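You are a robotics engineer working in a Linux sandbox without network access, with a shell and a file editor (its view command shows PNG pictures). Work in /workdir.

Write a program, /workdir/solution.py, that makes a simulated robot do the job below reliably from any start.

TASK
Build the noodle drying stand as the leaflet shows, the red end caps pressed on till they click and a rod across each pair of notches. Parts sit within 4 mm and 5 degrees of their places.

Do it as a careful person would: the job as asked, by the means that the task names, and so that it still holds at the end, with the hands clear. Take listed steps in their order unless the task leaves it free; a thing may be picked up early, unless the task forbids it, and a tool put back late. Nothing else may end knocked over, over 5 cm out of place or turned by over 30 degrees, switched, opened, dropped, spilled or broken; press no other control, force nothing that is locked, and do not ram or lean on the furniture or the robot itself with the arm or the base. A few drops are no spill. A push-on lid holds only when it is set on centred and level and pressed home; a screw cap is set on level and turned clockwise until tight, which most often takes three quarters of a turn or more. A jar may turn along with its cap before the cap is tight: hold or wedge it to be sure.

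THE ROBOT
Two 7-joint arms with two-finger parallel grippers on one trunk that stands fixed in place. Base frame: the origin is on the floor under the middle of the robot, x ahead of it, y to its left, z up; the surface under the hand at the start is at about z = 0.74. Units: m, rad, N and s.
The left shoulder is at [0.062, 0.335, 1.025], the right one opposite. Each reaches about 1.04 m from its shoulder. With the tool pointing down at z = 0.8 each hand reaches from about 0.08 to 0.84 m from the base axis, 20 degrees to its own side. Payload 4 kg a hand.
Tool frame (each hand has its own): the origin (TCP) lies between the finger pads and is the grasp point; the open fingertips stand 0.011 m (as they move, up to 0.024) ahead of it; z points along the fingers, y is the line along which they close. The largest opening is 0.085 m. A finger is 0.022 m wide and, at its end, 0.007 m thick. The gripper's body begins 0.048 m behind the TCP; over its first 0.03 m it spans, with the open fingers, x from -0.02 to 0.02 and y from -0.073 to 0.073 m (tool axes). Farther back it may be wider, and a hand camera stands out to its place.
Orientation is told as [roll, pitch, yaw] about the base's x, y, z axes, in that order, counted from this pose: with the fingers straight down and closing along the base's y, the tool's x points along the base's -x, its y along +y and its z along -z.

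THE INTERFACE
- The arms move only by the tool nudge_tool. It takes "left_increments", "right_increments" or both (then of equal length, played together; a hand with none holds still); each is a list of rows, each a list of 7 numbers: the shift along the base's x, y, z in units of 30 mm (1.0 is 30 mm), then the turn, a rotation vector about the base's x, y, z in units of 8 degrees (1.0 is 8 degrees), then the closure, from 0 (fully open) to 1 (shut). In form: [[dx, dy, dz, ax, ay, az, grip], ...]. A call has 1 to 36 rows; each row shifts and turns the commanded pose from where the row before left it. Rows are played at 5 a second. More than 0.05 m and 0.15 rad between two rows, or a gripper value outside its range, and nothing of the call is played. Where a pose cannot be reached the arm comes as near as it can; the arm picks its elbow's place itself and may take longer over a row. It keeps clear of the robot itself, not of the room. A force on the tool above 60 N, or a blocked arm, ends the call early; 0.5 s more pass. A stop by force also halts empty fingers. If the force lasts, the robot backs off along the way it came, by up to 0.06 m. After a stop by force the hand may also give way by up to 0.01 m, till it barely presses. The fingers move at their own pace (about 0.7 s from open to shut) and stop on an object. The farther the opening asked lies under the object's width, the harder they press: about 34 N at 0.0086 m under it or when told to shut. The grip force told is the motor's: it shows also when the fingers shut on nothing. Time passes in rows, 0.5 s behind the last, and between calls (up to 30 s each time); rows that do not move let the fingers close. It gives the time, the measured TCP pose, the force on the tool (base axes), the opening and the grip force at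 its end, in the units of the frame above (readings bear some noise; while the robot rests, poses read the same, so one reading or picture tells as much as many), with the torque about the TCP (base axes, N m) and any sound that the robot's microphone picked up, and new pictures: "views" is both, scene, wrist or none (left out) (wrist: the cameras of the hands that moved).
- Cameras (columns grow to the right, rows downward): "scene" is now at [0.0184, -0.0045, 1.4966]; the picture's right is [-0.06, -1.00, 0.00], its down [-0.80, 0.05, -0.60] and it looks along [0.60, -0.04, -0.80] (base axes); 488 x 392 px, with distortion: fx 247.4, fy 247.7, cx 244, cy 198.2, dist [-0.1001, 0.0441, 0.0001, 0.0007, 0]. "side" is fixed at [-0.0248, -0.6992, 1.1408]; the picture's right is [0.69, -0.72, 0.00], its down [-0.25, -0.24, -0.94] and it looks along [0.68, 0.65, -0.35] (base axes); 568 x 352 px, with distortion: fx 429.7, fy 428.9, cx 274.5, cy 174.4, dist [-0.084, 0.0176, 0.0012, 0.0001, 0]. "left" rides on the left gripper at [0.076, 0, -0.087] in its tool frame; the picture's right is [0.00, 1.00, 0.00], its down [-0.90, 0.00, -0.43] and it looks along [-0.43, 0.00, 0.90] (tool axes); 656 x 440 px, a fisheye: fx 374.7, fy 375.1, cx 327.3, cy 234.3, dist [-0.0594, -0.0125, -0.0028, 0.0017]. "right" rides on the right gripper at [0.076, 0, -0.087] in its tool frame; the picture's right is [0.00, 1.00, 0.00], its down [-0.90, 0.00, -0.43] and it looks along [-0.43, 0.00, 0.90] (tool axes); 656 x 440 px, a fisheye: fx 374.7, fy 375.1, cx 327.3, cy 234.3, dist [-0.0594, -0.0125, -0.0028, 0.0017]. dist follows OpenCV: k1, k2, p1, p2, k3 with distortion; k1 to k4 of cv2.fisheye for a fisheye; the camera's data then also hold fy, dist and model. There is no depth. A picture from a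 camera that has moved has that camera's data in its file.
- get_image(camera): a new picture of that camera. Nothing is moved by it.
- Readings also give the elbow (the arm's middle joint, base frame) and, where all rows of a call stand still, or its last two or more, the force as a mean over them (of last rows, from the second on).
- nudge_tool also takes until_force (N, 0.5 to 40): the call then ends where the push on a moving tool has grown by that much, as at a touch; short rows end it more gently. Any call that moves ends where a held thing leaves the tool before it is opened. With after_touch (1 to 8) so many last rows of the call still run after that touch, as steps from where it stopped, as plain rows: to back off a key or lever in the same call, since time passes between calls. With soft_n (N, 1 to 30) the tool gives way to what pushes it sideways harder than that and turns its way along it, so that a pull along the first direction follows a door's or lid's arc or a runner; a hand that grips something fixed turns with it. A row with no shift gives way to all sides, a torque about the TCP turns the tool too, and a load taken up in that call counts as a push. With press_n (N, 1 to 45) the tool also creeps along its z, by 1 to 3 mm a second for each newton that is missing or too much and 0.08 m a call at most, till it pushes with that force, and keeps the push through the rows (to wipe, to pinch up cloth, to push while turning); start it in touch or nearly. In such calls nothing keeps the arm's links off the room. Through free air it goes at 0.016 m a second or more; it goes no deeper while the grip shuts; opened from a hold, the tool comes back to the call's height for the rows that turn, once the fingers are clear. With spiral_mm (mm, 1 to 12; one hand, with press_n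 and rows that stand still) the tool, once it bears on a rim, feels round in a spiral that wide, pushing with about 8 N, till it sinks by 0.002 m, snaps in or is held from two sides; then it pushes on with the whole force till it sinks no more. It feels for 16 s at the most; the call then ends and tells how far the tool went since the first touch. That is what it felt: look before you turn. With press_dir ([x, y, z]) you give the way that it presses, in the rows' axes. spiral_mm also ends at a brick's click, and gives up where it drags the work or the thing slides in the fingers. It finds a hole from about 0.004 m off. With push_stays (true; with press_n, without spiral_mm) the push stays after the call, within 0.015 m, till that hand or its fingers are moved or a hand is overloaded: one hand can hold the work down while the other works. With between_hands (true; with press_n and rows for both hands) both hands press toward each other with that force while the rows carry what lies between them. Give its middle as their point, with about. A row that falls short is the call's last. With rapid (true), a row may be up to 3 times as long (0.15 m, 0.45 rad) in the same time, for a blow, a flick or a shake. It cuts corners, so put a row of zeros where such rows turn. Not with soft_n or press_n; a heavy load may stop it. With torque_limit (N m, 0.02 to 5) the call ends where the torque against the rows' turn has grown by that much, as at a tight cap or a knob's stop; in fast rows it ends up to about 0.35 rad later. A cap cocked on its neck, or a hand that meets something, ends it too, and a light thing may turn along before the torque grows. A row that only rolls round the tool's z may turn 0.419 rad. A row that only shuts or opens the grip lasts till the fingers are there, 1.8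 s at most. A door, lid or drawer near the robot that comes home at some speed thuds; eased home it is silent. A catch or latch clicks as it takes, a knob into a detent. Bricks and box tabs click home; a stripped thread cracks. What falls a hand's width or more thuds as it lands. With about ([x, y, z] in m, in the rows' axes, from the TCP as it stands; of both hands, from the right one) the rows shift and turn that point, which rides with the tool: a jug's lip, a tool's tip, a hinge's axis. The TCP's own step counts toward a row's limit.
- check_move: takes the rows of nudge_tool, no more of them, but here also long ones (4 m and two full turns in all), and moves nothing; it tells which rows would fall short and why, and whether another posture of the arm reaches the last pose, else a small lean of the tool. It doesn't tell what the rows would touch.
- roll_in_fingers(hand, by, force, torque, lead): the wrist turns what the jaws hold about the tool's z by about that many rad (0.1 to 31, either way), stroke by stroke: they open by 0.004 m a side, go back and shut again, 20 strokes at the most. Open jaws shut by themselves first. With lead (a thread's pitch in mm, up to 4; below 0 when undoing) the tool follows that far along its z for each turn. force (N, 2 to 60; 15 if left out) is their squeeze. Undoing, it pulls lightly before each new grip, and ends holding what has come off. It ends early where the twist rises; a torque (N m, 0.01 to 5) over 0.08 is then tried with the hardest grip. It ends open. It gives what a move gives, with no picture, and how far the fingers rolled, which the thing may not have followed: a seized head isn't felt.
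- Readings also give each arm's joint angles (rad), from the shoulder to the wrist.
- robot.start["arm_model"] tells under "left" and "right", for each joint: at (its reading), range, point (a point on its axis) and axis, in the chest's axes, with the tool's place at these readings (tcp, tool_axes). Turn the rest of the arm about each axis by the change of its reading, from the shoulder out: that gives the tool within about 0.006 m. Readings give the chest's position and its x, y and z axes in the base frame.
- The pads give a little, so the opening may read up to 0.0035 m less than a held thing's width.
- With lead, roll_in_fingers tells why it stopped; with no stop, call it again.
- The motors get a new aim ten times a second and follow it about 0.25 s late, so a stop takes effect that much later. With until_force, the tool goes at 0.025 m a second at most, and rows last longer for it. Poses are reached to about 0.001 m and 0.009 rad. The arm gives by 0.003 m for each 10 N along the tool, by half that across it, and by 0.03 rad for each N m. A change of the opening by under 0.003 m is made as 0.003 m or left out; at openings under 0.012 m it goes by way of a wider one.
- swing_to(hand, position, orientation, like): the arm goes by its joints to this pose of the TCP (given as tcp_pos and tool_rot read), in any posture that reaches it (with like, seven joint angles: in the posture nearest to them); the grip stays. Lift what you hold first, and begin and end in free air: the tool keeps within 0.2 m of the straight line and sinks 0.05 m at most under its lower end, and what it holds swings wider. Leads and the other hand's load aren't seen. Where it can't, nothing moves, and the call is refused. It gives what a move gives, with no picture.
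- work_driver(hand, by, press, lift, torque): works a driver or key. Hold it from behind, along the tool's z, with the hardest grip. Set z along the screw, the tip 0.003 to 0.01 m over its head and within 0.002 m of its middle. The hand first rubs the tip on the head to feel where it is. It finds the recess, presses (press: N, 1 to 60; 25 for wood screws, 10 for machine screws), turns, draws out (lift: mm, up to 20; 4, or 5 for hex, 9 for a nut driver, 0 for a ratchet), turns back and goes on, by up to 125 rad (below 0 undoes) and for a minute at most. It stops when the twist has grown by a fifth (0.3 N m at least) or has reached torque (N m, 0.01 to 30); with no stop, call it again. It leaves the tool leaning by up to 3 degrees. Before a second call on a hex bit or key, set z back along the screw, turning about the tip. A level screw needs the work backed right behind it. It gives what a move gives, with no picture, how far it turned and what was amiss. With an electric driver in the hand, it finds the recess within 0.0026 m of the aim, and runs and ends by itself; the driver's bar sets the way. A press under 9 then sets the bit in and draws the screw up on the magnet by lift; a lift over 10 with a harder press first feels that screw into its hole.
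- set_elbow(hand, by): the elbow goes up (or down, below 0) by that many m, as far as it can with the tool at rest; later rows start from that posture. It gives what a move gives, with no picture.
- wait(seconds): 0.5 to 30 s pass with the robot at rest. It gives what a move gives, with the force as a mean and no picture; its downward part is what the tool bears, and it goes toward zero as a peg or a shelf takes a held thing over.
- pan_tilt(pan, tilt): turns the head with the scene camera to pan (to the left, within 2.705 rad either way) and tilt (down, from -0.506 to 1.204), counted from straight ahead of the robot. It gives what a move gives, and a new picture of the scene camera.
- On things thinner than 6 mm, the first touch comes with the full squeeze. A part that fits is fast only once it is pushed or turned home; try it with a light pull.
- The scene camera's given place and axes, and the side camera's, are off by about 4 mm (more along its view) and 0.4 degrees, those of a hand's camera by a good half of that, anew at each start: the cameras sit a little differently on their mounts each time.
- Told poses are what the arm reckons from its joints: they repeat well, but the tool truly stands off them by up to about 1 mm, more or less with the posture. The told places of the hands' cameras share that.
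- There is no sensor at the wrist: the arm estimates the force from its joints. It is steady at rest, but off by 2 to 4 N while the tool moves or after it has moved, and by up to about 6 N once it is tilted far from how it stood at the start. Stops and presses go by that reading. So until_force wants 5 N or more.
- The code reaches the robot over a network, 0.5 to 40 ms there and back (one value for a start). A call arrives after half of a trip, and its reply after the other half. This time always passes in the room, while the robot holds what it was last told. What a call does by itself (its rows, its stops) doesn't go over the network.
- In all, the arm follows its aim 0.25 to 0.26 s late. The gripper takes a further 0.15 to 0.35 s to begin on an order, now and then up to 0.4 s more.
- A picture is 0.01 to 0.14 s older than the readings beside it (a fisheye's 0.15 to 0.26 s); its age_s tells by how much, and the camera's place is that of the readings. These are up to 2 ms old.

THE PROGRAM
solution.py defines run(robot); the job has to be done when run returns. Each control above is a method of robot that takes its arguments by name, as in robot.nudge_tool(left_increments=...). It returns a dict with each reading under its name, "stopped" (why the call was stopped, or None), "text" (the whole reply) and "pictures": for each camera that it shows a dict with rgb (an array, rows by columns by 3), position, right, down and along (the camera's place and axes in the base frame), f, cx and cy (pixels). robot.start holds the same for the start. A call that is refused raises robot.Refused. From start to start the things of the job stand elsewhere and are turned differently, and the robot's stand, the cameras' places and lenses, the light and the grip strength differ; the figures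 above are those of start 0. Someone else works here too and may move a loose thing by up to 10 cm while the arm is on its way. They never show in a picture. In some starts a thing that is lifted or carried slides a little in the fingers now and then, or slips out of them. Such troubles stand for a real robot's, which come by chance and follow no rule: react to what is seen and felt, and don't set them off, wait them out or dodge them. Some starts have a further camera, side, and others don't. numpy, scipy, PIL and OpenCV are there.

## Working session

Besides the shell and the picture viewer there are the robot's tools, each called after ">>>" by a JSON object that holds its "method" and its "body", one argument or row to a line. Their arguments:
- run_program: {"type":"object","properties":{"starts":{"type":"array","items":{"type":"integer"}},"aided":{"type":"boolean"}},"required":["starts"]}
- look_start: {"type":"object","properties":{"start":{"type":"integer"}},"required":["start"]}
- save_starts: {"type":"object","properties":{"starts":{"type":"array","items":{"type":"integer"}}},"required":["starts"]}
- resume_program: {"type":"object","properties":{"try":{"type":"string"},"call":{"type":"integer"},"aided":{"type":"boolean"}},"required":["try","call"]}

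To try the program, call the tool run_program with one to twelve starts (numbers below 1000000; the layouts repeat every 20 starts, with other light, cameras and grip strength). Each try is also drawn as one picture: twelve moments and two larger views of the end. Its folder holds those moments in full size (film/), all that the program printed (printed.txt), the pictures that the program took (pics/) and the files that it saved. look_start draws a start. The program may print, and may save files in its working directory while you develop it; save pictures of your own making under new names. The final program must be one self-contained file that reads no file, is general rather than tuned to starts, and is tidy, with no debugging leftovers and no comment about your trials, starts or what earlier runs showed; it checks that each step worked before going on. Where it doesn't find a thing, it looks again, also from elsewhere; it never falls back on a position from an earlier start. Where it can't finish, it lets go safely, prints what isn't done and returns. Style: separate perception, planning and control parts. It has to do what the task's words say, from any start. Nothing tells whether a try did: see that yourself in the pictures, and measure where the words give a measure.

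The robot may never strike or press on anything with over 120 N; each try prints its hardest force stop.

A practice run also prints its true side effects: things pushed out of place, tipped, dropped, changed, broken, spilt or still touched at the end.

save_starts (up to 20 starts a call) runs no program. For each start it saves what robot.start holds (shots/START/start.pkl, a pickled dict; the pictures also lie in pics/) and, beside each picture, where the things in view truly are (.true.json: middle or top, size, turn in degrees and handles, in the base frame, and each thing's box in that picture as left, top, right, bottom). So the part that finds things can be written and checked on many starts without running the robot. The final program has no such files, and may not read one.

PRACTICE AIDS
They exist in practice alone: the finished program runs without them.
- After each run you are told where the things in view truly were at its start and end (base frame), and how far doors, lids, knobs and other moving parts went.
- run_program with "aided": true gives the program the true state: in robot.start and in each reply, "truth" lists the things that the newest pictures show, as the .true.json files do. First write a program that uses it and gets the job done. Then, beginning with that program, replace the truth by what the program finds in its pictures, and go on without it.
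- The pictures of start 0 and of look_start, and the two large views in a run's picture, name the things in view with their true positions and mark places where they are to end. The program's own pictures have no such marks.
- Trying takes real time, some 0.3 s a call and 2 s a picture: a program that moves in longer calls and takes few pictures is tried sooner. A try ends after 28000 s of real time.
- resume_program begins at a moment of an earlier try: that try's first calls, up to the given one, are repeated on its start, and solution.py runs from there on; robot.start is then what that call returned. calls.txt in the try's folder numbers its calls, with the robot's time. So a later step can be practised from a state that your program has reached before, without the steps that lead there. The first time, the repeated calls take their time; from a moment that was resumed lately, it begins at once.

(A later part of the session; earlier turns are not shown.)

>>> {"method": "run_program", "body": {
  "starts": [23,43,25,6,7,10,12,14],
  "aided": true
}}

```text
start 23: the program ran to its end; ended at 395 s after 208 calls; force stops 0; side effects: none; picture: runs/010_start23/film.png
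truly, at the start (base frame, m): wooden base middle [0.482, -0.115, 0.755], turned -86.0 degrees; post middle [0.558, -0.387, 0.831], turned -90.0 degrees; post middle [0.503, -0.387, 0.831], turned -90.0 degrees; post middle [0.448, -0.387, 0.831], turned -90.0 degrees; post middle [0.393, -0.387, 0.831], turned -90.0 degrees; notched rail middle [0.361, -0.097, 0.75], turned -90.0 degrees; notched rail middle [0.295, -0.124, 0.75], turned -87.0 degrees; noodle rod middle [0.433, 0.084, 0.758], turned -90.0 degrees; noodle rod middle [0.433, 0.12, 0.758], turned -90.0 degrees; noodle rod middle [0.433, 0.156, 0.758], turned -90.0 degrees; noodle rod middle [0.427, 0.192, 0.758], turned -91.0 degrees; noodle rod middle [0.433, 0.228, 0.758], turned -90.0 degrees; noodle rod middle [0.375, 0.296, 0.746], turned -107.0 degrees; red end cap middle [0.538, -0.342, 0.751], turned 18.0 degrees; red end cap middle [0.462, -0.304, 0.751], turned -82.0 degrees; red end cap middle [0.34, -0.317, 0.751], turned 172.0 degrees
truly, at the end (base frame, m): wooden base middle [0.482, -0.115, 0.755], turned -86.0 degrees; post middle [0.534, 0.011, 0.836], turned -91.0 degrees; post middle [0.414, 0.003, 0.836], turned -90.0 degrees; post middle [0.55, -0.233, 0.836], turned -91.0 degrees; post middle [0.43, -0.24, 0.836], turned -90.0 degrees; notched rail middle [0.422, -0.118, 0.905], turned -86.0 degrees; notched rail middle [0.542, -0.111, 0.905], turned -87.0 degrees; noodle rod middle [0.487, -0.205, 0.913], turned -86.0 degrees; noodle rod middle [0.485, -0.169, 0.913], turned -87.0 degrees; noodle rod middle [0.484, -0.133, 0.913], turned -87.0 degrees; noodle rod middle [0.481, -0.097, 0.913], turned -87.0 degrees; noodle rod middle [0.479, -0.061, 0.913], turned -87.0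 degrees; noodle rod middle [0.375, 0.296, 0.746], turned -107.0 degrees; red end cap middle [0.534, 0.011, 0.928], turned 17.0 degrees; red end cap middle [0.414, 0.003, 0.928], turned -81.0 degrees; red end cap middle [0.546, -0.146, 0.926], turned 157.0 degrees
MOVED 9 [('red end cap', (0.34, -0.317, 0.751), 172.0, 0)] ('red end cap', (0.337, -0.227, 0.751), 156.0, 0)  242.4 right move [0.3399, -0.3218, 0.8271] err [-
rod -0.09 [ 0. -1.  2.] rod -0.054 [ 0. -1.  2.] MOVED 12 [('post', (0.534, 0.011, 0.836), -90.0, 0), ('post', (0.55, -0.233, 0.836), -90.0, 0)] ('post', (0.535, 0.007, 0.837), -91.0, 3)  344.3 left down [0.4829, -0.125, 0.9342] err [ 0.
MOVED 12 [('post', (0.534, 0.011, 0.836), -90.0, 0), ('post', (0.55, -0.233, 0.836), -90.0, 0)] ('post', (0.55, -0.237, 0.837), -91.0, 3)  344.3 left down [0.4829, -0.125, 0.9342] err [ 0.
MOVED 12 [('notched rail', (0.542, -0.111, 0.905), -87.0, 0)] ('notched rail', (0.542, -0.118, 0.905), -87.0, 0)  344.3 left down [0.4829, -0.125, 0.9342] err [ 0.
MOVED 12 [('red end cap', (0.534, 0.011, 0.928), 18.0, 0), ('red end cap', (0.546, -0.142, 0.926), 157.0, 0)] ('red end cap', (0.535, 0.003, 0.928), 17.0, 3)  344.3 left down [0.4829, -0.125, 0.9342] err [ 0.
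MOVED 12 [('red end cap', (0.534, 0.011, 0.928), 18.0, 0), ('red end cap', (0.546, -0.142, 0.926), 157.0, 0)] ('red end cap', (0.545, -0.141, 0.927), 164.0, 45)  344.3 left down [0.4829, -0.125, 0.9342] err [ 0.
MOVED 12 [('post', (0.535, 0.007, 0.837), -91.0, 3), ('post', (0.55, -0.237, 0.837), -91.0, 3)] ('post', (0.534, 0.011, 0.836), -91.0, 0)  345.6 left grip [0.4828, -0.1263, 0.9342] err [-0
MOVED 12 [('post', (0.535, 0.007, 0.837), -91.0, 3), ('post', (0.55, -0.237, 0.837), -91.0, 3)] ('post', (0.55, -0.233, 0.836), -91.0, 0)  345.6 left grip [0.4828, -0.1263, 0.9342] err [-0
MOVED 12 [('notched rail', (0.542, -0.118, 0.905), -87.0, 0)] ('notched rail', (0.542, -0.111, 0.905), -87.0, 0)  345.6 left grip [0.4828, -0.1263, 0.9342] err [-0
MOVED 12 [('red end cap', (0.535, 0.003, 0.928), 17.0, 3), ('red end cap', (0.545, -0.141, 0.927), 164.0, 45)] ('red end cap', (0.534, 0.011, 0.928), 17.0, 0)  345.6 left grip [0.4828, -0.1263, 0.9342] err [-0
MOVED 12 [('red end cap', (0.535, 0.003, 0.928), 17.0, 3), ('red end cap', (0.545, -0.141, 0.927), 164.0, 45)] ('red end cap', (0.546, -0.146, 0.926), 157.0, 0)  345.6 left grip [0.4828, -0.1263, 0.9342] err [-0
rod -0.018 [ 1. -0.  2.] rod 0.018 [ 0. -0.  2.] rod 0.054 [ 0. -0.  2.]

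start 43: the program ran to its end; ended at 390 s after 225 calls; force stops 0; side effects: none; picture: runs/010_start43/film.png
truly, at the start (base frame, m): wooden base middle [0.482, -0.115, 0.755], turned -86.0 degrees; post middle [0.558, -0.387, 0.831], turned -90.0 degrees; post middle [0.503, -0.387, 0.831], turned -90.0 degrees; post middle [0.448, -0.387, 0.831], turned -90.0 degrees; post middle [0.393, -0.387, 0.831], turned -90.0 degrees; notched rail middle [0.361, -0.097, 0.75], turned -90.0 degrees; notched rail middle [0.295, -0.124, 0.75], turned -87.0 degrees; noodle rod middle [0.433, 0.084, 0.758], turned -90.0 degrees; noodle rod middle [0.433, 0.12, 0.758], turned -90.0 degrees; noodle rod middle [0.433, 0.156, 0.758], turned -90.0 degrees; noodle rod middle [0.427, 0.192, 0.758], turned -91.0 degrees; noodle rod middle [0.433, 0.228, 0.758], turned -90.0 degrees; noodle rod middle [0.375, 0.296, 0.746], turned -107.0 degrees; red end cap middle [0.538, -0.342, 0.751], turned 18.0 degrees; red end cap middle [0.462, -0.304, 0.751], turned -82.0 degrees; red end cap middle [0.34, -0.317, 0.751], turned 172.0 degrees
truly, at the end (base frame, m): wooden base middle [0.482, -0.115, 0.755], turned -86.0 degrees; post middle [0.534, 0.011, 0.836], turned -90.0 degrees; post middle [0.415, 0.003, 0.836], turned -82.0 degrees; post middle [0.549, -0.232, 0.836], turned -90.0 degrees; post middle [0.43, -0.24, 0.836], turned -90.0 degrees; notched rail middle [0.361, -0.097, 0.75], turned -90.0 degrees; notched rail middle [0.295, -0.124, 0.75], turned -87.0 degrees; noodle rod middle [0.433, 0.084, 0.758], turned -90.0 degrees; noodle rod middle [0.433, 0.12, 0.758], turned -90.0 degrees; noodle rod middle [0.433, 0.156, 0.758], turned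 -90.0 degrees; noodle rod middle [0.427, 0.192, 0.758], turned -91.0 degrees; noodle rod middle [0.433, 0.228, 0.758], turned -90.0 degrees; noodle rod middle [0.375, 0.296, 0.746], turned -107.0 degrees; red end cap middle [0.538, -0.342, 0.751], turned 16.0 degrees; red end cap middle [0.463, -0.304, 0.751], turned -77.0 degrees; red end cap middle [0.34, -0.317, 0.751], turned 172.0 degrees
LOST 5 notched rail dt 1.8 [('notched rail', (0.361, -0.097, 0.75), -90.0, 0), ('notched rail', (0.295, -0.124, 0.75), -87.0, 0)]
LOST 6 notched rail dt 1.8 [('notched rail', (0.361, -0.097, 0.75), -90.0, 0), ('notched rail', (0.295, -0.124, 0.75), -87.0, 0)]
SLIDE 7 red end cap dt 8.3 [ 1.  0. 18.  0. 18.] -> [-0.  0. 15.  3. 16.]  182.6 right move [0.538, -0.3471, 0.9893] err [ 0.  -0.1 -0
SLIDE 8 red end cap dt 9.9 [  1.  -0.  17.   0. -82.] -> [  2.  -0.  20.   2. -77.]  210.8 right move [0.4617, -0.3088, 0.7978] err [-0.3  0.2 -

start 25: the program ran to its end; ended at 369 s after 191 calls; force stops 1, the hardest at 72 N; side effects: dryer knob1 is still touched; picture: runs/010_start25/film.png
truly, at the start (base frame, m): wooden base middle [0.434, 0.011, 0.755], turned -88.0 degrees; post middle [0.508, -0.287, 0.831], turned -90.0 degrees; post middle [0.453, -0.287, 0.831], turned -90.0 degrees; post middle [0.398, -0.287, 0.831], turned -90.0 degrees; post middle [0.343, -0.287, 0.831], turned -90.0 degrees; notched rail middle [0.301, -0.012, 0.75], turned -88.0 degrees; notched rail middle [0.247, 0.038, 0.75], turned 91.0 degrees; noodle rod middle [0.383, 0.184, 0.758], turned -90.0 degrees; noodle rod middle [0.375, 0.22, 0.758], turned -90.0 degrees; noodle rod middle [0.383, 0.256, 0.758], turned -90.0 degrees; noodle rod middle [0.383, 0.29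, 0.758], turned -90.0 degrees; noodle rod middle [0.366, 0.327, 0.758], turned -89.0 degrees; noodle rod middle [0.392, 0.397, 0.746], turned -98.0 degrees; red end cap middle [0.632, -0.24, 0.751], turned -24.0 degrees; red end cap middle [0.271, -0.216, 0.751], turned -81.0 degrees; red end cap middle [0.358, -0.191, 0.751], turned -137.0 degrees
truly, at the end (base frame, m): wooden base middle [0.43, 0.013, 0.755], turned -86.0 degrees; post middle [0.482, 0.139, 0.836], turned -89.0 degrees; post middle [0.363, 0.131, 0.836], turned -96.0 degrees; post middle [0.498, -0.105, 0.836], turned -89.0 degrees; post middle [0.379, -0.113, 0.836], turned -95.0 degrees; notched rail middle [0.371, 0.009, 0.905], turned -86.0 degrees; notched rail middle [0.491, 0.016, 0.905], turned 94.0 degrees; noodle rod middle [0.437, -0.077, 0.913], turned -87.0 degrees; noodle rod middle [0.438, -0.041, 0.913], turned -87.0 degrees; noodle rod middle [0.436, -0.005, 0.913], turned -87.0 degrees; noodle rod middle [0.434, 0.03, 0.913], turned -86.0 degrees; noodle rod middle [0.433, 0.066, 0.913], turned -86.0 degrees; noodle rod middle [0.392, 0.397, 0.746], turned -98.0 degrees; red end cap middle [0.632, -0.24, 0.751], turned -24.0 degrees; red end cap middle [0.101, 0.159, 0.751], turned -121.0 degrees; red end cap middle [0.498, -0.105, 0.928], turned -135.0 degrees
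 (0.491, 0.013, 0.905), 93.0, 0)] ('notched rail', (0.491, 0.017, 0.905), 94.0, 0)  273.4 left grip [0.4372, -0.0734, 0.9259] err [0.
MOVED 9 [('red end cap', (0.498, -0.109, 0.928), -135.0, 1)] ('red end cap', (0.498, -0.105, 0.928), -135.0, 0)  273.4 left grip [0.4372, -0.0734, 0.9259] err [0.
rod -0.09 [-1.  2.  2.] MOVED 10 [('notched rail', (0.491, 0.017, 0.905), 94.0, 0)] ('notched rail', (0.491, 0.014, 0.905), 93.0, 0)  295.2 left down [0.4367, -0.0368, 0.9256] err [ 0
MOVED 10 [('red end cap', (0.498, -0.105, 0.928), -135.0, 0)] ('red end cap', (0.498, -0.108, 0.928), -135.0, 1)  295.2 left down [0.4367, -0.0368, 0.9256] err [ 0
MOVED 10 [('notched rail', (0.491, 0.014, 0.905), 93.0, 0)] ('notched rail', (0.491, 0.017, 0.905), 94.0, 0)  296.5 left grip [0.4364, -0.0367, 0.9256] err [-0
MOVED 10 [('red end cap', (0.498, -0.108, 0.928), -135.0, 1)] ('red end cap', (0.498, -0.105, 0.928), -135.0, 0)  296.5 left grip [0.4364, -0.0367, 0.9256] err [-0
rod -0.054 [1. 2. 2.] MOVED 11 [('notched rail', (0.491, 0.017, 0.905), 94.0, 0)] ('notched rail', (0.49, 0.013, 0.905), 94.0, 0)  319.8 left down [0.4357, -0.0019, 0.9263] err [ 0
MOVED 11 [('red end cap', (0.498, -0.105, 0.928), -135.0, 0)] ('red end cap', (0.498, -0.11, 0.928), -135.0, 2)  319.8 left down [0.4357, -0.0019, 0.9263] err [ 0
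MOVED 11 [('post', (0.482, 0.136, 0.837), -89.0, 1)] ('post', (0.482, 0.139, 0.836), -89.0, 0)  321.1 left grip [0.4356, -0.0018, 0.9263] err [-0
MOVED 11 [('notched rail', (0.49, 0.013, 0.905), 94.0, 0)] ('notched rail', (0.49, 0.016, 0.905), 94.0, 0)  321.1 left grip [0.4356, -0.0018, 0.9263] err [-0
MOVED 11 [('red end cap', (0.498, -0.11, 0.928), -135.0, 2)] ('red end cap', (0.498, -0.105, 0.928), -135.0, 0)  321.1 left grip [0.4356, -0.0018, 0.9263] err [-0
rod -0.018 [2. 1. 2.] MOVED 12 [('red end cap', (0.498, -0.105, 0.928), -135.0, 0)] ('red end cap', (0.498, -0.108, 0.928), -135.0, 1)  342.8 left down [0.4334, 0.0346, 0.9257] err [-0.
MOVED 12 [('red end cap', (0.498, -0.108, 0.928), -135.0, 1)] ('red end cap', (0.498, -0.105, 0.928), -135.0, 0)  344.1 left grip [0.4324, 0.0343, 0.9257] err [-1.
rod 0.018 [0. 1. 2.] MOVED 13 [('red end cap', (0.498, -0.105, 0.928), -135.0, 0)] ('red end cap', (0.498, -0.108, 0.928), -135.0, 1)  366.0 left down [0.4325, 0.0706, 0.926] err [ 0.1
MOVED 13 [('red end cap', (0.498, -0.108, 0.928), -135.0, 1)] ('red end cap', (0.498, -0.105, 0.928), -135.0, 0)  367.4 left grip [0.4325, 0.0705, 0.9259] err [ 0.
rod 0.054 [0. 1. 2.]

start 6: the program ran to its end; ended at 385 s after 227 calls; force stops 3, the hardest at 79 N; side effects: none; picture: runs/010_start6/film.png
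truly, at the start (base frame, m): wooden base middle [0.433, -0.133, 0.755], turned -92.0 degrees; post middle [0.508, -0.437, 0.831], turned -90.0 degrees; post middle [0.453, -0.437, 0.831], turned -90.0 degrees; post middle [0.398, -0.437, 0.831], turned -90.0 degrees; post middle [0.343, -0.437, 0.831], turned -90.0 degrees; notched rail middle [0.314, -0.157, 0.75], turned -88.0 degrees; notched rail middle [0.246, -0.19, 0.75], turned -88.0 degrees; noodle rod middle [0.383, 0.034, 0.758], turned -90.0 degrees; noodle rod middle [0.39, 0.07, 0.758], turned -90.0 degrees; noodle rod middle [0.404, 0.106, 0.758], turned -89.0 degrees; noodle rod middle [0.383, 0.14, 0.758], turned -90.0 degrees; noodle rod middle [0.374, 0.175, 0.758], turned -90.0 degrees; noodle rod middle [0.387, 0.261, 0.746], turned -85.0 degrees; red end cap middle [0.429, -0.37, 0.751], turned -22.0 degrees; red end cap middle [0.394, -0.325, 0.751], turned -113.0 degrees; red end cap middle [0.34, -0.352, 0.751], turned -101.0 degrees
truly, at the end (base frame, m): wooden base middle [0.426, -0.129, 0.755], turned -89.0 degrees; post middle [0.484, -0.007, 0.836], turned -87.0 degrees; post middle [0.364, -0.009, 0.836], turned -82.0 degrees; post middle [0.487, -0.25, 0.836], turned -87.0 degrees; post middle [0.367, -0.252, 0.836], turned -87.0 degrees; notched rail middle [0.314, -0.157, 0.75], turned -88.0 degrees; notched rail middle [0.246, -0.19, 0.75], turned -88.0 degrees; noodle rod middle [0.383, 0.034, 0.758], turned -90.0 degrees; noodle rod middle [0.392, 0.069, 0.758], turned -90.0 degrees; noodle rod middle [0.403, 0.106, 0.758], turned -89.0 degrees; noodle rod middle [0.383, 0.14, 0.758], turned -90.0 degrees; noodle rod middle [0.374, 0.179, 0.758], turned -90.0 degrees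; noodle rod middle [0.387, 0.261, 0.746], turned -85.0 degrees; red end cap middle [0.429, -0.371, 0.751], turned -22.0 degrees; red end cap middle [0.394, -0.325, 0.751], turned -113.0 degrees; red end cap middle [0.34, -0.351, 0.751], turned -101.0 degrees
LOST 5 notched rail dt 2.2 [('notched rail', (0.314, -0.157, 0.75), -88.0, 0), ('notched rail', (0.246, -0.19, 0.75), -88.0, 0)]
LOST 6 notched rail dt 2.2 [('notched rail', (0.314, -0.157, 0.75), -88.0, 0), ('notched rail', (0.246, -0.19, 0.75), -88.0, 0)]
MOVED 10 [('wooden base', (0.432, -0.133, 0.755), -92.0, 0)] ('wooden base', (0.426, -0.129, 0.755), -89.0, 0)  267.4 left move [0.3841, 0.0347, 0.8037] err [1.1
MOVED 10 [('post', (0.495, -0.012, 0.836), -90.0, 0), ('post', (0.373, -0.01, 0.837), -94.0, 2), ('post', (0.489, -0.256, 0.836), -90.0, 0)] ('post', (0.484, -0.007, 0.837), -87.0, 0)  267.4 left move [0.3841, 0.0347, 0.8037] err [1.1
MOVED 10 [('post', (0.495, -0.012, 0.836), -90.0, 0), ('post', (0.373, -0.01, 0.837), -94.0, 2), ('post', (0.489, -0.256, 0.836), -90.0, 0)] ('post', (0.362, -0.006, 0.837), -87.0, 2)  267.4 left move [0.3841, 0.0347, 0.8037] err [1.1
MOVED 10 [('post', (0.495, -0.012, 0.836), -90.0, 0), ('post', (0.373, -0.01, 0.837), -94.0, 2), ('post', (0.489, -0.256, 0.836), -90.0, 0)] ('post', (0.488, -0.25, 0.836), -87.0, 0)  267.4 left move [0.3841, 0.0347, 0.8037] err [1.1
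LOST 10 noodle rod dt 2.6 [('noodle rod', (0.383, 0.034, 0.758), -90.0, 90), ('noodle rod', (0.39, 0.07, 0.758), -90.0, 90), ('noodle rod', (0.404, 0.106, 0.758), -89.0, 90), ('noodle rod', (0.383, 0.14, 0.758), -90.0, 90), ('noodle rod', (0.374, 0.175, 0.758), -90.0, 90), ('noodle rod', (0.387, 0.261, 0.746), -85.0, 90)]

start 7: the program ran to its end; ended at 374 s after 231 calls; force stops 3, the hardest at 75 N; side effects: none; picture: runs/010_start7/film.png
truly, at the start (base frame, m): wooden base middle [0.477, -0.096, 0.755], turned -87.0 degrees; post middle [0.558, -0.387, 0.831], turned -90.0 degrees; post middle [0.503, -0.387, 0.831], turned -90.0 degrees; post middle [0.448, -0.387, 0.831], turned -90.0 degrees; post middle [0.393, -0.387, 0.831], turned -90.0 degrees; notched rail middle [0.355, -0.084, 0.75], turned -92.0 degrees; notched rail middle [0.301, -0.111, 0.75], turned -86.0 degrees; noodle rod middle [0.433, 0.084, 0.758], turned -90.0 degrees; noodle rod middle [0.433, 0.12, 0.758], turned -90.0 degrees; noodle rod middle [0.426, 0.154, 0.758], turned -90.0 degrees; noodle rod middle [0.433, 0.19, 0.758], turned -90.0 degrees; noodle rod middle [0.417, 0.227, 0.758], turned -90.0 degrees; noodle rod middle [0.431, 0.304, 0.746], turned -86.0 degrees; red end cap middle [0.562, -0.427, 0.751], turned -82.0 degrees; red end cap middle [0.498, -0.313, 0.751], turned -9.0 degrees; red end cap middle [0.344, -0.312, 0.751], turned -75.0 degrees
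truly, at the end (base frame, m): wooden base middle [0.477, -0.096, 0.755], turned -87.0 degrees; post middle [0.524, -0.084, 0.778], turned -2.0 degrees; post middle [0.503, -0.387, 0.831], turned -91.0 degrees; post middle [0.448, -0.386, 0.832], turned -90.0 degrees; post middle [0.393, -0.387, 0.831], turned -90.0 degrees; notched rail middle [0.355, -0.084, 0.75], turned -92.0 degrees; notched rail middle [0.301, -0.111, 0.75], turned -86.0 degrees; noodle rod middle [0.432, 0.084, 0.758], turned -90.0 degrees; noodle rod middle [0.433, 0.12, 0.758], turned -90.0 degrees; noodle rod middle [0.428, 0.154, 0.758], turned -90.0 degrees; noodle rod middle [0.432, 0.19, 0.758], turned -90.0 degrees; noodle rod middle [0.417, 0.227, 0.758], turned -90.0 degrees; noodle rod middle [0.431, 0.304, 0.746], turned -86.0 degrees; red end cap middle [0.562, -0.427, 0.751], turned -82.0 degrees; red end cap middle [0.498, -0.313, 0.751], turned -9.0 degrees; red end cap middle [0.343, -0.313, 0.751], turned -75.0 degrees
post not in
MOVED 2 [('post', (0.528, 0.018, 0.861), -90.0, 0)] ('post', (0.524, -0.084, 0.778), -2.0, 90)   51.2 right move [0.5029, -0.3864, 0.9998] err [-
LOST 5 notched rail dt 1.8 [('notched rail', (0.355, -0.084, 0.75), -92.0, 0), ('notched rail', (0.301, -0.111, 0.75), -86.0, 0)]
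LOST 6 notched rail dt 1.9 [('notched rail', (0.355, -0.084, 0.75), -92.0, 0), ('notched rail', (0.301, -0.111, 0.75), -86.0, 0)]
LOST 7 red end cap dt 2.9 [('red end cap', (0.562, -0.427, 0.751), -82.0, 0), ('red end cap', (0.498, -0.313, 0.751), -9.0, 0), ('red end cap', (0.344, -0.312, 0.751), -75.0, 0)]
MOVED 8 [('post', (0.502, -0.388, 0.832), -91.0, 1)] ('post', (0.506, -0.389, 0.832), -91.0, 3)  195.7 right down [0.5068, -0.3206, 0.8241] err [ 
LOST 8 red end cap dt 2.6 [('red end cap', (0.562, -0.427, 0.751), -82.0, 0), ('red end cap', (0.498, -0.313, 0.751), -9.0, 0), ('red end cap', (0.344, -0.312, 0.751), -75.0, 0)]

start 10: the program ran to its end; ended at 371 s after 198 calls; force stops 4, the hardest at 94 N; side effects: none; picture: runs/010_start10/film.png
truly, at the start (base frame, m): wooden base middle [0.493, -0.085, 0.755], turned -90.0 degrees; post middle [0.558, -0.387, 0.831], turned -90.0 degrees; post middle [0.503, -0.387, 0.831], turned -90.0 degrees; post middle [0.448, -0.387, 0.831], turned -90.0 degrees; post middle [0.393, -0.387, 0.831], turned -90.0 degrees; notched rail middle [0.361, -0.109, 0.75], turned -86.0 degrees; notched rail middle [0.295, -0.092, 0.75], turned -95.0 degrees; noodle rod middle [0.433, 0.084, 0.758], turned -90.0 degrees; noodle rod middle [0.433, 0.12, 0.758], turned -90.0 degrees; noodle rod middle [0.449, 0.156, 0.758], turned -90.0 degrees; noodle rod middle [0.433, 0.19, 0.758], turned -90.0 degrees; noodle rod middle [0.433, 0.228, 0.758], turned -90.0 degrees; noodle rod middle [0.458, 0.304, 0.746], turned -110.0 degrees; red end cap middle [0.702, -0.384, 0.751], turned 163.0 degrees; red end cap middle [0.467, -0.302, 0.751], turned 15.0 degrees; red end cap middle [0.419, -0.284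, 0.751], turned 116.0 degrees
truly, at the end (base frame, m): wooden base middle [0.493, -0.085, 0.755], turned -90.0 degrees; post middle [0.553, 0.037, 0.836], turned -90.0 degrees; post middle [0.433, 0.037, 0.837], turned -96.0 degrees; post middle [0.553, -0.207, 0.836], turned -90.0 degrees; post middle [0.433, -0.207, 0.836], turned -91.0 degrees; notched rail middle [0.433, -0.085, 0.905], turned -90.0 degrees; notched rail middle [0.553, -0.085, 0.905], turned -90.0 degrees; noodle rod middle [0.433, 0.084, 0.758], turned -90.0 degrees; noodle rod middle [0.434, 0.121, 0.758], turned -90.0 degrees; noodle rod middle [0.449, 0.156, 0.758], turned -90.0 degrees; noodle rod middle [0.433, 0.19, 0.758], turned -90.0 degrees; noodle rod middle [0.433, 0.228, 0.758], turned -90.0 degrees; noodle rod middle [0.458, 0.304, 0.746], turned -110.0 degrees; red end cap middle [0.702, -0.384, 0.751], turned 163.0 degrees; red end cap middle [0.433, 0.037, 0.928], turned 8.0 degrees; red end cap middle [0.553, -0.207, 0.928], turned 116.0 degrees
MOVED 9 [('post', (0.433, 0.037, 0.836), -90.0, 0), ('post', (0.433, -0.206, 0.836), -90.0, 0)] ('post', (0.435, 0.034, 0.837), -91.0, 3)  252.4 left move [0.4417, 0.0746, 0.9149] err [ 8.
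MOVED 9 [('post', (0.433, 0.037, 0.836), -90.0, 0), ('post', (0.433, -0.206, 0.836), -90.0, 0)] ('post', (0.433, -0.21, 0.837), -91.0, 3)  252.4 left move [0.4417, 0.0746, 0.9149] err [ 8.
MOVED 9 [('notched rail', (0.433, -0.084, 0.905), -90.0, 0)] ('notched rail', (0.435, -0.092, 0.905), -91.0, 2)  252.4 left move [0.4417, 0.0746, 0.9149] err [ 8.
MOVED 9 [('red end cap', (0.433, 0.037, 0.928), 15.0, 0)] ('red end cap', (0.437, 0.029, 0.928), 13.0, 3)  252.4 left move [0.4417, 0.0746, 0.9149] err [ 8.
MOVED 9 [('red end cap', (0.437, 0.029, 0.928), 13.0, 3)] ('red end cap', (0.44, 0.027, 0.927), 12.0, 4)  253.4 left move [0.4471, 0.0726, 0.9142] err [ 14
MOVED 9 [('post', (0.437, 0.033, 0.837), -96.0, 5), ('post', (0.431, -0.211, 0.837), -92.0, 3)] ('post', (0.437, 0.038, 0.837), -96.0, 3)  258.0 left grip [0.4558, 0.0678, 0.9151] err [-0.
MOVED 9 [('post', (0.437, 0.033, 0.837), -96.0, 5), ('post', (0.431, -0.211, 0.837), -92.0, 3)] ('post', (0.434, -0.206, 0.837), -91.0, 1)  258.0 left grip [0.4558, 0.0678, 0.9151] err [-0.
MOVED 9 [('notched rail', (0.436, -0.093, 0.906), -93.0, 3)] ('notched rail', (0.438, -0.084, 0.905), -91.0, 3)  258.0 left grip [0.4558, 0.0678, 0.9151] err [-0.
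MOVED 9 [('red end cap', (0.442, 0.027, 0.927), 9.0, 5)] ('red end cap', (0.442, 0.038, 0.927), 8.0, 3)  258.0 left grip [0.4558, 0.0678, 0.9151] err [-0.
MOVED 9 [('post', (0.437, 0.038, 0.837), -96.0, 3)] ('post', (0.433, 0.037, 0.837), -96.0, 0)  260.3 left move [0.4561, 0.0689, 0.977] err [ 0.3
MOVED 9 [('notched rail', (0.438, -0.084, 0.905), -91.0, 3)] ('notched rail', (0.433, -0.085, 0.905), -90.0, 0)  260.3 left move [0.4561, 0.0689, 0.977] err [ 0.3
MOVED 9 [('red end cap', (0.442, 0.038, 0.927), 8.0, 3)] ('red end cap', (0.433, 0.037, 0.928), 8.0, 0)  260.3 left move [0.4561, 0.0689, 0.977] err [ 0.3
LOST 9 noodle rod dt 3.4 [('noodle rod', (0.433, 0.084, 0.758), -90.0, 90), ('noodle rod', (0.433, 0.12, 0.758), -90.0, 90), ('noodle rod', (0.449, 0.156, 0.758), -90.0, 90), ('noodle rod', (0.433, 0.19, 0.758), -90.0, 90), ('noodle rod', (0.433, 0.228, 0.758), -90.0, 90), ('noodle rod', (0.458, 0.304, 0.746), -110.0, 90)]

start 12: the program ran to its end; ended at 360 s after 185 calls; force stops 0; side effects: none; picture: runs/010_start12/film.png
truly, at the start (base frame, m): wooden base middle [0.483, -0.122, 0.755], turned -95.0 degrees; post middle [0.558, -0.387, 0.831], turned -90.0 degrees; post middle [0.503, -0.387, 0.831], turned -90.0 degrees; post middle [0.448, -0.387, 0.831], turned -90.0 degrees; post middle [0.393, -0.387, 0.831], turned -90.0 degrees; notched rail middle [0.33, -0.089, 0.75], turned -92.0 degrees; notched rail middle [0.285, -0.054, 0.75], turned 90.0 degrees; noodle rod middle [0.429, 0.082, 0.758], turned -90.0 degrees; noodle rod middle [0.433, 0.12, 0.758], turned -90.0 degrees; noodle rod middle [0.433, 0.156, 0.758], turned -90.0 degrees; noodle rod middle [0.433, 0.19, 0.758], turned -90.0 degrees; noodle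 rod middle [0.433, 0.228, 0.758], turned -90.0 degrees; noodle rod middle [0.484, 0.315, 0.746], turned -100.0 degrees; red end cap middle [0.636, -0.364, 0.751], turned -41.0 degrees; red end cap middle [0.545, -0.315, 0.751], turned -102.0 degrees; red end cap middle [0.462, -0.305, 0.751], turned -105.0 degrees
truly, at the end (base frame, m): wooden base middle [0.483, -0.122, 0.755], turned -95.0 degrees; post middle [0.552, -0.006, 0.836], turned -89.0 degrees; post middle [0.433, 0.004, 0.836], turned -146.0 degrees; post middle [0.533, -0.249, 0.836], turned -90.0 degrees; post middle [0.413, -0.239, 0.836], turned -89.0 degrees; notched rail middle [0.423, -0.118, 0.905], turned -95.0 degrees; notched rail middle [0.543, -0.127, 0.905], turned 86.0 degrees; noodle rod middle [0.475, -0.212, 0.913], turned -94.0 degrees; noodle rod middle [0.477, -0.176, 0.913], turned -95.0 degrees; noodle rod middle [0.481, -0.141, 0.913], turned -95.0 degrees; noodle rod middle [0.484, -0.104, 0.913], turned -94.0 degrees; noodle rod middle [0.489, -0.069, 0.913], turned -95.0 degrees; noodle rod middle [0.484, 0.315, 0.746], turned -100.0 degrees; red end cap middle [0.636, -0.364, 0.751], turned -41.0 degrees; red end cap middle [0.434, -0.028, 0.922], turned -75.0 degrees; red end cap middle [0.532, -0.249, 0.928], turned -104.0 degrees
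MOVED 9 [('post', (0.433, 0.005, 0.836), -90.0, 0)] ('post', (0.433, 0.002, 0.837), -90.0, 2)  248.1 left move [0.4291, 0.0819, 0.8323] err [ 0.
MOVED 9 [('notched rail', (0.422, -0.118, 0.905), -95.0, 0)] ('notched rail', (0.423, -0.122, 0.905), -95.0, 0)  248.1 left move [0.4291, 0.0819, 0.8323] err [ 0.
MOVED 9 [('red end cap', (0.433, 0.005, 0.928), -102.0, 0)] ('red end cap', (0.434, -0.001, 0.928), -101.0, 2)  248.1 left move [0.4291, 0.0819, 0.8323] err [ 0.
MOVED 9 [('notched rail', (0.423, -0.122, 0.905), -95.0, 0)] ('notched rail', (0.422, -0.118, 0.905), -95.0, 0)  249.4 left move [0.4291, 0.0817, 0.8019] err [ 0.
MOVED 9 [('red end cap', (0.434, -0.001, 0.928), -101.0, 2)] ('red end cap', (0.433, 0.004, 0.928), -101.0, 0)  249.4 left move [0.4291, 0.0817, 0.8019] err [ 0.
MOVED 9 [('red end cap', (0.433, 0.004, 0.928), -101.0, 0)] ('red end cap', (0.435, -0.028, 0.922), -82.0, 130)  256.1 left move [0.4294, 0.0821, 0.9806] err [0.4
rod -0.09 [ 0. -0.  2.] rod -0.054 [-1. -0.  2.] rod -0.018 [0. 0. 2.] rod 0.018 [0. 0. 2.] rod 0.054 [ 2. -1.  2.]

start 14: the program ran to its end; ended at 406 s after 222 calls; force stops 1, the hardest at 60 N; side effects: none; picture: runs/010_start14/film.png
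truly, at the start (base frame, m): wooden base middle [0.483, 0.003, 0.755], turned -90.0 degrees; post middle [0.558, -0.287, 0.831], turned -90.0 degrees; post middle [0.503, -0.287, 0.831], turned -90.0 degrees; post middle [0.448, -0.287, 0.831], turned -90.0 degrees; post middle [0.393, -0.287, 0.831], turned -90.0 degrees; notched rail middle [0.356, 0.001, 0.75], turned -87.0 degrees; notched rail middle [0.296, 0.028, 0.75], turned -93.0 degrees; noodle rod middle [0.433, 0.184, 0.758], turned -90.0 degrees; noodle rod middle [0.455, 0.22, 0.758], turned -89.0 degrees; noodle rod middle [0.433, 0.256, 0.758], turned -90.0 degrees; noodle rod middle [0.433, 0.29, 0.758], turned -90.0 degrees; noodle rod middle [0.454, 0.326, 0.758], turned -91.0 degrees; noodle rod middle [0.454, 0.395, 0.746], turned -90.0 degrees; red end cap middle [0.513, -0.332, 0.751], turned 124.0 degrees; red end cap middle [0.486, -0.218, 0.751], turned -114.0 degrees; red end cap middle [0.347, -0.179, 0.751], turned 86.0 degrees
truly, at the end (base frame, m): wooden base middle [0.482, -0.007, 0.755], turned -88.0 degrees; post middle [0.539, 0.117, 0.836], turned -89.0 degrees; post middle [0.419, 0.114, 0.836], turned -97.0 degrees; post middle [0.472, -0.124, 0.778], turned -88.0 degrees; post middle [0.393, -0.287, 0.831], turned -90.0 degrees; notched rail middle [0.356, 0.001, 0.75], turned -87.0 degrees; notched rail middle [0.296, 0.027, 0.75], turned -93.0 degrees; noodle rod middle [0.433, 0.184, 0.758], turned -90.0 degrees; noodle rod middle [0.456, 0.219, 0.758], turned -89.0 degrees; noodle rod middle [0.433, 0.255, 0.758], turned -90.0 degrees; noodle rod middle [0.433, 0.29, 0.758], turned -90.0 degrees; noodle rod middle [0.454, 0.326, 0.758], turned -91.0 degrees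; noodle rod middle [0.454, 0.395, 0.746], turned -90.0 degrees; red end cap middle [0.513, -0.331, 0.751], turned 124.0 degrees; red end cap middle [0.487, -0.218, 0.751], turned -113.0 degrees; red end cap middle [0.347, -0.179, 0.751], turned 86.0 degrees
[('red end cap', (0.513, -0.331, 0.751), 124.0, 0), ('red end cap', (0.486, -0.218, 0.751), -114.0, 0), ('red end cap', (0.347, -0.179, 0.751), 86.0, 0)]
MOVED 9 [('post', (0.393, -0.287, 0.832), -90.0, 0)] ('post', (0.392, -0.284, 0.831), -90.0, 2)  250.7 right move [0.3493, -0.1838, 0.8043] err [2
LOST 9 red end cap dt 2.6 [('red end cap', (0.513, -0.331, 0.751), 124.0, 0), ('red end cap', (0.487, -0.218, 0.751), -113.0, 0), ('red end cap', (0.347, -0.179, 0.751), 86.0, 0)]
MOVED 10 [('wooden base', (0.483, 0.003, 0.755), -90.0, 0)] ('wooden base', (0.483, -0.001, 0.755), -89.0, 0)  279.5 left move [0.4331, 0.1867, 0.833] err [0.1 
MOVED 10 [('post', (0.543, 0.125, 0.836), -90.0, 0), ('post', (0.423, 0.125, 0.836), -90.0, 0), ('post', (0.47, -0.116, 0.778), -89.0, 90)] ('post', (0.541, 0.122, 0.837), -89.0, 0)  279.5 left move [0.4331, 0.1867, 0.833] err [0.1 
MOVED 10 [('post', (0.543, 0.125, 0.836), -90.0, 0), ('post', (0.423, 0.125, 0.836), -90.0, 0), ('post', (0.47, -0.116, 0.778), -89.0, 90)] ('post', (0.423, 0.119, 0.837), -92.0, 2)  279.5 left move [0.4331, 0.1867, 0.833] err [0.1 
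MOVED 10 [('post', (0.543, 0.125, 0.836), -90.0, 0), ('post', (0.423, 0.125, 0.836), -90.0, 0), ('post', (0.47, -0.116, 0.778), -89.0, 90)] ('post', (0.471, -0.119, 0.778), -89.0, 90)  279.5 left move [0.4331, 0.1867, 0.833] err [0.1 
MOVED 10 [('wooden base', (0.483, -0.001, 0.755), -89.0, 0)] ('wooden base', (0.482, -0.005, 0.755), -89.0, 0)  280.9 left move [0.4332, 0.1825, 0.8324] err [ 0.
MOVED 10 [('post', (0.541, 0.122, 0.837), -89.0, 0), ('post', (0.423, 0.119, 0.837), -92.0, 2), ('post', (0.471, -0.119, 0.778), -89.0, 90)] ('post', (0.54, 0.118, 0.837), -89.0, 0)  280.9 left move [0.4332, 0.1825, 0.8324] err [ 0.
MOVED 10 [('post', (0.541, 0.122, 0.837), -89.0, 0), ('post', (0.423, 0.119, 0.837), -92.0, 2), ('post', (0.471, -0.119, 0.778), -89.0, 90)] ('post', (0.421, 0.113, 0.837), -93.0, 2)  280.9 left move [0.4332, 0.1825, 0.8324] err [ 0.
MOVED 10 [('post', (0.541, 0.122, 0.837), -89.0, 0), ('post', (0.423, 0.119, 0.837), -92.0, 2), ('post', (0.471, -0.119, 0.778), -89.0, 90)] ('post', (0.472, -0.123, 0.778), -88.0, 90)  280.9 left move [0.4332, 0.1825, 0.8324] err [ 0.
MOVED 10 [('post', (0.421, 0.111, 0.837), -97.0, 3)] ('post', (0.419, 0.114, 0.836), -97.0, 0)  289.3 left move [0.4322, 0.1831, 0.9805] err [-0.
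MOVED 10 [('post', (0.418, 0.111, 0.837), -97.0, 2)] ('post', (0.419, 0.114, 0.836), -97.0, 0)  302.3 left up [0.4324, 0.1835, 0.9995] err [-0.6
```

```bash
cd /workdir; grep -v '^    ' runs/010_start43/full.txt | sed -n '28,75p' | cut -c1-190; echo; sed -n '/calib/,$p' runs/010_start7/full.txt | grep -v calib | sed -n '8,34p' | cut -c1-170
```

```text
  36.5 right move [0.5584, -0.3171, 0.9498] err [ 0.4 -0.1 -0.2] F [1.1, -1.0, -0.2] w 0.0159  
  37.8 right move [0.534, -0.3172, 0.9502] err [ 0.1 -0.2  0.2] F [0.1, -0.9, 0.7] w 0.0159  
  41.4 right move [0.534, 0.0109, 0.9493] err [ 0.1 -0.2 -0.7] F [-0.1, 0.0, -1.0] w 0.0159  
  45.4 right down [0.5342, 0.0108, 0.8899] err [ 0.3 -0.3 19.9] F [0.7, -1.5, 2.1] w 0.0159 stopped in row 17 (right hand): the force on the tool changed by as much as was asked; the 
  46.7 right grip [0.5342, 0.0108, 0.8898] err [ 0.   0.  -0.1] F [0.8, -1.3, 1.6] w 0.0405  
  47.9 right up [0.5338, 0.0102, 0.9555] err [ -0.4  -0.6 -44.5] F [-0.1, 0.3, -1.2] w 0.0405  ['right hand out of reach, approached as far as the arm can: row 2 (row 2: joint 6, 7 at its en
  48.6 right up [0.5323, 0.0086, 0.9666] err [ -1.9  -2.2 -33.4] F [0.8, -0.3, -1.0] w 0.0405  ['right hand out of reach, approached as far as the arm can: row 1 (row 1: joint 6, 7 at its en
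  49.5 right grip [0.5323, 0.0087, 0.9666] err [0.  0.1 0. ] F [0.7, -0.3, -0.9] w 0.0405  
  52.7 right move [0.5034, -0.3873, 0.9998] err [ 0.4 -0.3 -0.2] F [1.2, -0.6, 0.3] w 0.0405  
  54.2 right move [0.504, -0.3876, 0.945] err [ 1.  -0.6 -0. ] F [-0.3, 0.1, -0.5] w 0.0405  
  55.5 right move [0.5035, -0.3875, 0.9153] err [ 0.5 -0.5  0.3] F [-0.4, -0.4, 0.0] w 0.0405  
  57.7 right down [0.5037, -0.3872, 0.8844] err [ 0.7 -0.2 -0.6] F [0.2, 0.1, 1.2] w 0.0405  
  59.2 right grip [0.5037, -0.3872, 0.8844] err [ 0.7 -0.2 -0.6] F [0.1, 0.2, 1.2] w 0.0159  
  59.9 right  [0.5037, -0.3872, 0.8844] err [ 0.7 -0.2 -0.6] F [0.1, 0.2, 1.3] w 0.0159  
  61.5 right move [0.5038, -0.3876, 0.9501] err [ 0.8 -0.6  0.1] F [-0.1, -0.6, -1.3] w 0.0157  
  63.0 right move [0.5036, -0.3174, 0.95] err [ 0.6 -0.4  0. ] F [0.1, 0.3, -0.6] w 0.0157  
  64.8 right move [0.4151, -0.3172, 0.9496] err [ 1.  -0.2 -0.4] F [1.3, -0.2, -0.6] w 0.0157  
  67.7 right move [0.415, 0.003, 0.9498] err [ 0.9 -0.6 -0.2] F [0.2, 0.7, 0.0] w 0.0157  
  71.6 right down [0.4153, 0.0029, 0.8891] err [ 1.2 -0.7 19.1] F [-0.2, 0.5, 0.8] w 0.0157 stopped in row 17 (right hand): the force on the tool changed by as much as was asked; the 
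  73.0 right grip [0.4153, 0.003, 0.8891] err [0.  0.1 0. ] F [-0.2, 0.7, 0.4] w 0.0405  
  74.7 right up [0.4154, 0.003, 1.0001] err [0.1 0.1 0.1] F [-0.6, -1.4, 0.5] w 0.0405  
  75.6 right grip [0.4153, 0.003, 0.9999] err [ 0.   0.1 -0.1] F [-0.6, -1.4, 0.5] w 0.0405  
  78.8 right move [0.4477, -0.3874, 1.0002] err [-0.3 -0.4  0.2] F [-0.8, -0.8, 0.0] w 0.0405  
  80.3 right move [0.4479, -0.3867, 0.9449] err [-0.1  0.3 -0.1] F [-0.6, 0.1, 0.3] w 0.0405  
  81.6 right move [0.4485, -0.3868, 0.9153] err [0.5 0.2 0.3] F [0.1, 0.6, -0.3] w 0.0405  
  83.8 right down [0.4478, -0.3869, 0.885] err [-0.2  0.1  0. ] F [-0.8, -1.1, 0.3] w 0.0405  
  85.1 right grip [0.4478, -0.3869, 0.885] err [-0.2  0.1  0. ] F [-0.8, -1.0, 0.4] w 0.0159  
  85.8 right  [0.4478, -0.3869, 0.885] err [-0.2  0.1  0. ] F [-0.8, -1.0, 0.3] w 0.0159  
  87.4 right move [0.448, -0.3869, 0.9503] err [0.  0.1 0.3] F [-1.0, -1.3, -0.4] w 0.0159  
  88.9 right move [0.4476, -0.3164, 0.9501] err [-0.4  0.6  0.1] F [0.1, -1.8, 0.8] w 0.0159  
  90.7 right move [0.5492, -0.3172, 0.9492] err [-0.1 -0.2 -0.8] F [-0.1, 1.2, 1.1] w 0.0159  
  92.4 right move [0.5495, -0.2319, 0.9501] err [0.2 0.5 0.1] F [0.4, -1.4, -0.8] w 0.0159  
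  96.4 right down [0.5497, -0.2325, 0.89] err [ 0.4 -0.1 20. ] F [-0.9, -1.0, 2.9] w 0.0159 stopped in row 18 (right hand): the force on the tool changed by as much as was asked; the 
  98.0 right grip [0.5497, -0.2325, 0.89] err [0. 0. 0.] F [-1.0, -0.8, 1.7] w 0.0405  
  99.7 right up [0.5494, -0.2329, 1.0006] err [-0.3 -0.4  0.6] F [0.6, -1.0, 0.3] w 0.0405  
 100.6 right grip [0.5494, -0.2328, 1.0005] err [-0.3 -0.3  0.5] F [0.6, -1.0, 0.3] w 0.0405  
 103.0 right move [0.3926, -0.3865, 1.0003] err [-0.4  0.5  0.3] F [0.7, 0.5, 0.4] w 0.0405  
 104.5 right move [0.3933, -0.387, 0.945] err [ 0.3  0.  -0. ] F [0.1, -0.5, -0.1] w 0.0405  
 105.8 right move [0.3929, -0.3872, 0.9151] err [-0.1 -0.2  0.1] F [0.2, 0.3, 0.1] w 0.0405  
 108.0 right down [0.3925, -0.387, 0.8846] err [-0.5  0.  -0.4] F [-0.6, -0.6, 0.5] w 0.0405  
 109.5 right grip [0.3925, -0.387, 0.8846] err [-0.5  0.  -0.4] F [-0.7, -0.7, 0.6] w 0.0159  
 110.2 right  [0.3925, -0.387, 0.8846] err [-0.5  0.  -0.4] F [-0.8, -0.7, 0.5] w 0.0159  
 111.8 right move [0.3928, -0.387, 0.9505] err [-0.2  0.   0.5] F [0.4, -0.6, -0.9] w 0.0159  
 113.3 right move [0.3927, -0.3163, 0.95] err [-0.3  0.7  0. ] F [0.6, -2.0, 0.7] w 0.0159  
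 114.7 right move [0.429, -0.3169, 0.95] err [-0.5  0.1  0. ] F [0.7, -0.7, 0.1] w 0.0159  
 116.2 right move [0.4293, -0.2395, 0.9501] err [-0.2  0.4  0.1] F [-0.3, -1.5, 0.5] w 0.0159  
 120.2 right down [0.4291, -0.2402, 0.8895] err [-0.4 -0.3 19.5] F [-0.1, -0.1, 0.9] w 0.0159 stopped in row 18 (right hand): the force on the tool changed by as much as was asked; the 
 121.6 right grip [0.4291, -0.2402, 0.8895] err [0. 0. 0.] F [-0.1, 0.1, -0.2] w 0.0405  

  19.1 right move [0.4759, -0.0991, 1.041] err [-1.1 -3.1 61. ] F [1.4, 0.6, 1.0] w 0.0851  ['right hand out of reach, approached as far as the arm can: row 1 (row 1: joi
  21.1 right move [0.4763, -0.0966, 1.0596] err [-0.7 -0.6 -0.4] F [0.8, 0.3, 2.9] w 0.0851  
  22.8 right grip [0.4764, -0.0967, 1.0596] err [-0.6 -0.7 -0.4] F [0.9, 0.2, 2.8] w 0.0403  
  25.5 right move [0.5573, -0.3877, 0.9996] err [-0.7 -0.7 -0.4] F [0.4, -0.7, 1.7] w 0.0403  
  27.1 right move [0.5574, -0.3873, 0.9453] err [-0.6 -0.3  0.3] F [-1.0, 0.6, 0.0] w 0.0403  
  28.4 right move [0.5577, -0.3875, 0.9147] err [-0.3 -0.5 -0.3] F [-0.3, 0.5, 1.3] w 0.0403  
  30.5 right down [0.5578, -0.3878, 0.8844] err [-0.2 -0.8 -0.6] F [1.2, 0.3, 1.6] w 0.0403  
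  32.0 right grip [0.5577, -0.3878, 0.8843] err [-0.3 -0.8 -0.7] F [1.1, 0.4, 1.6] w 0.016  
  32.7 right  [0.5577, -0.3878, 0.8843] err [-0.3 -0.8 -0.7] F [1.1, 0.3, 1.6] w 0.016  
  34.3 right move [0.5574, -0.3883, 0.9502] err [-0.6 -1.3  0.2] F [1.2, -0.7, 1.5] w 0.016  
        ('post', (0.558, -0.388, 0.897), -90.0, 0) rel [-0.4  0.3 53.2]
  35.8 right move [0.5573, -0.3169, 0.95] err [-0.7  0.1  0. ] F [0.6, 0.2, 2.6] w 0.016  
        ('post', (0.558, -0.317, 0.897), -90.0, 1) rel [-0.4 -0.3 53. ]
  37.1 right move [0.5291, -0.3178, 0.9493] err [-0.4 -0.8 -0.7] F [0.6, 1.4, -0.6] w 0.016  
        ('post', (0.53, -0.317, 0.896), -90.0, 1) rel [-0.6  0.6 53.3]
  39.9 right move [0.5275, 0.0162, 0.9519] err [ -2.  -12.7   1.9] F [0.3, 0.1, 1.2] w 0.016  ['right hand out of reach, approached as far as the arm can: row 9 (row 9: j
        ('post', (0.529, 0.017, 0.899), -90.0, 1) rel [-1.1  0.3 52.9]
  40.7 right move [0.5276, 0.0172, 0.9522] err [ -1.9 -11.7   2.2] F [0.3, 0.8, 0.8] w 0.016  ['right hand out of reach, approached as far as the arm can: row 1 (row 1: j
  43.6 right down [0.5282, 0.0176, 0.9142] err [ 0.6  0.4 42. ] F [-0.6, 1.6, 2.0] w 0.016 stopped in row 12 (right hand): the force on the tool changed by as much as was
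        ('post', (0.529, 0.018, 0.862), -90.0, 0) rel [-0.7  0.4 52.2]
  45.2 right grip [0.5282, 0.0176, 0.9142] err [0. 0. 0.] F [-0.5, 1.6, 1.7] w 0.0409  
  46.2 right up [0.5266, 0.0157, 0.9533] err [ -1.6  -1.9 -46.7] F [-0.4, 0.2, 3.0] w 0.0403  ['right hand out of reach, approached as far as the arm can: row 2 (row 2: j
  46.9 right up [0.5261, 0.0134, 0.9653] err [ -2.1  -4.2 -34.7] F [0.9, 0.3, 1.7] w 0.0403  ['right hand out of reach, approached as far as the arm can: row 1 (row 1: jo
  47.9 right grip [0.526, 0.0136, 0.9649] err [-0.1  0.2 -0.4] F [0.9, 0.2, 1.7] w 0.0403  
  51.2 right move [0.5029, -0.3864, 0.9998] err [-0.1  0.6 -0.2] F [0.3, 1.3, 0.9] w 0.0403  
        ('post', (0.524, -0.084, 0.778), -2.0, 90)
  52.7 right move [0.5029, -0.3866, 0.9444] err [-0.1  0.4 -0.6] F [-0.7, -1.1, 2.0] w 0.0403  
```

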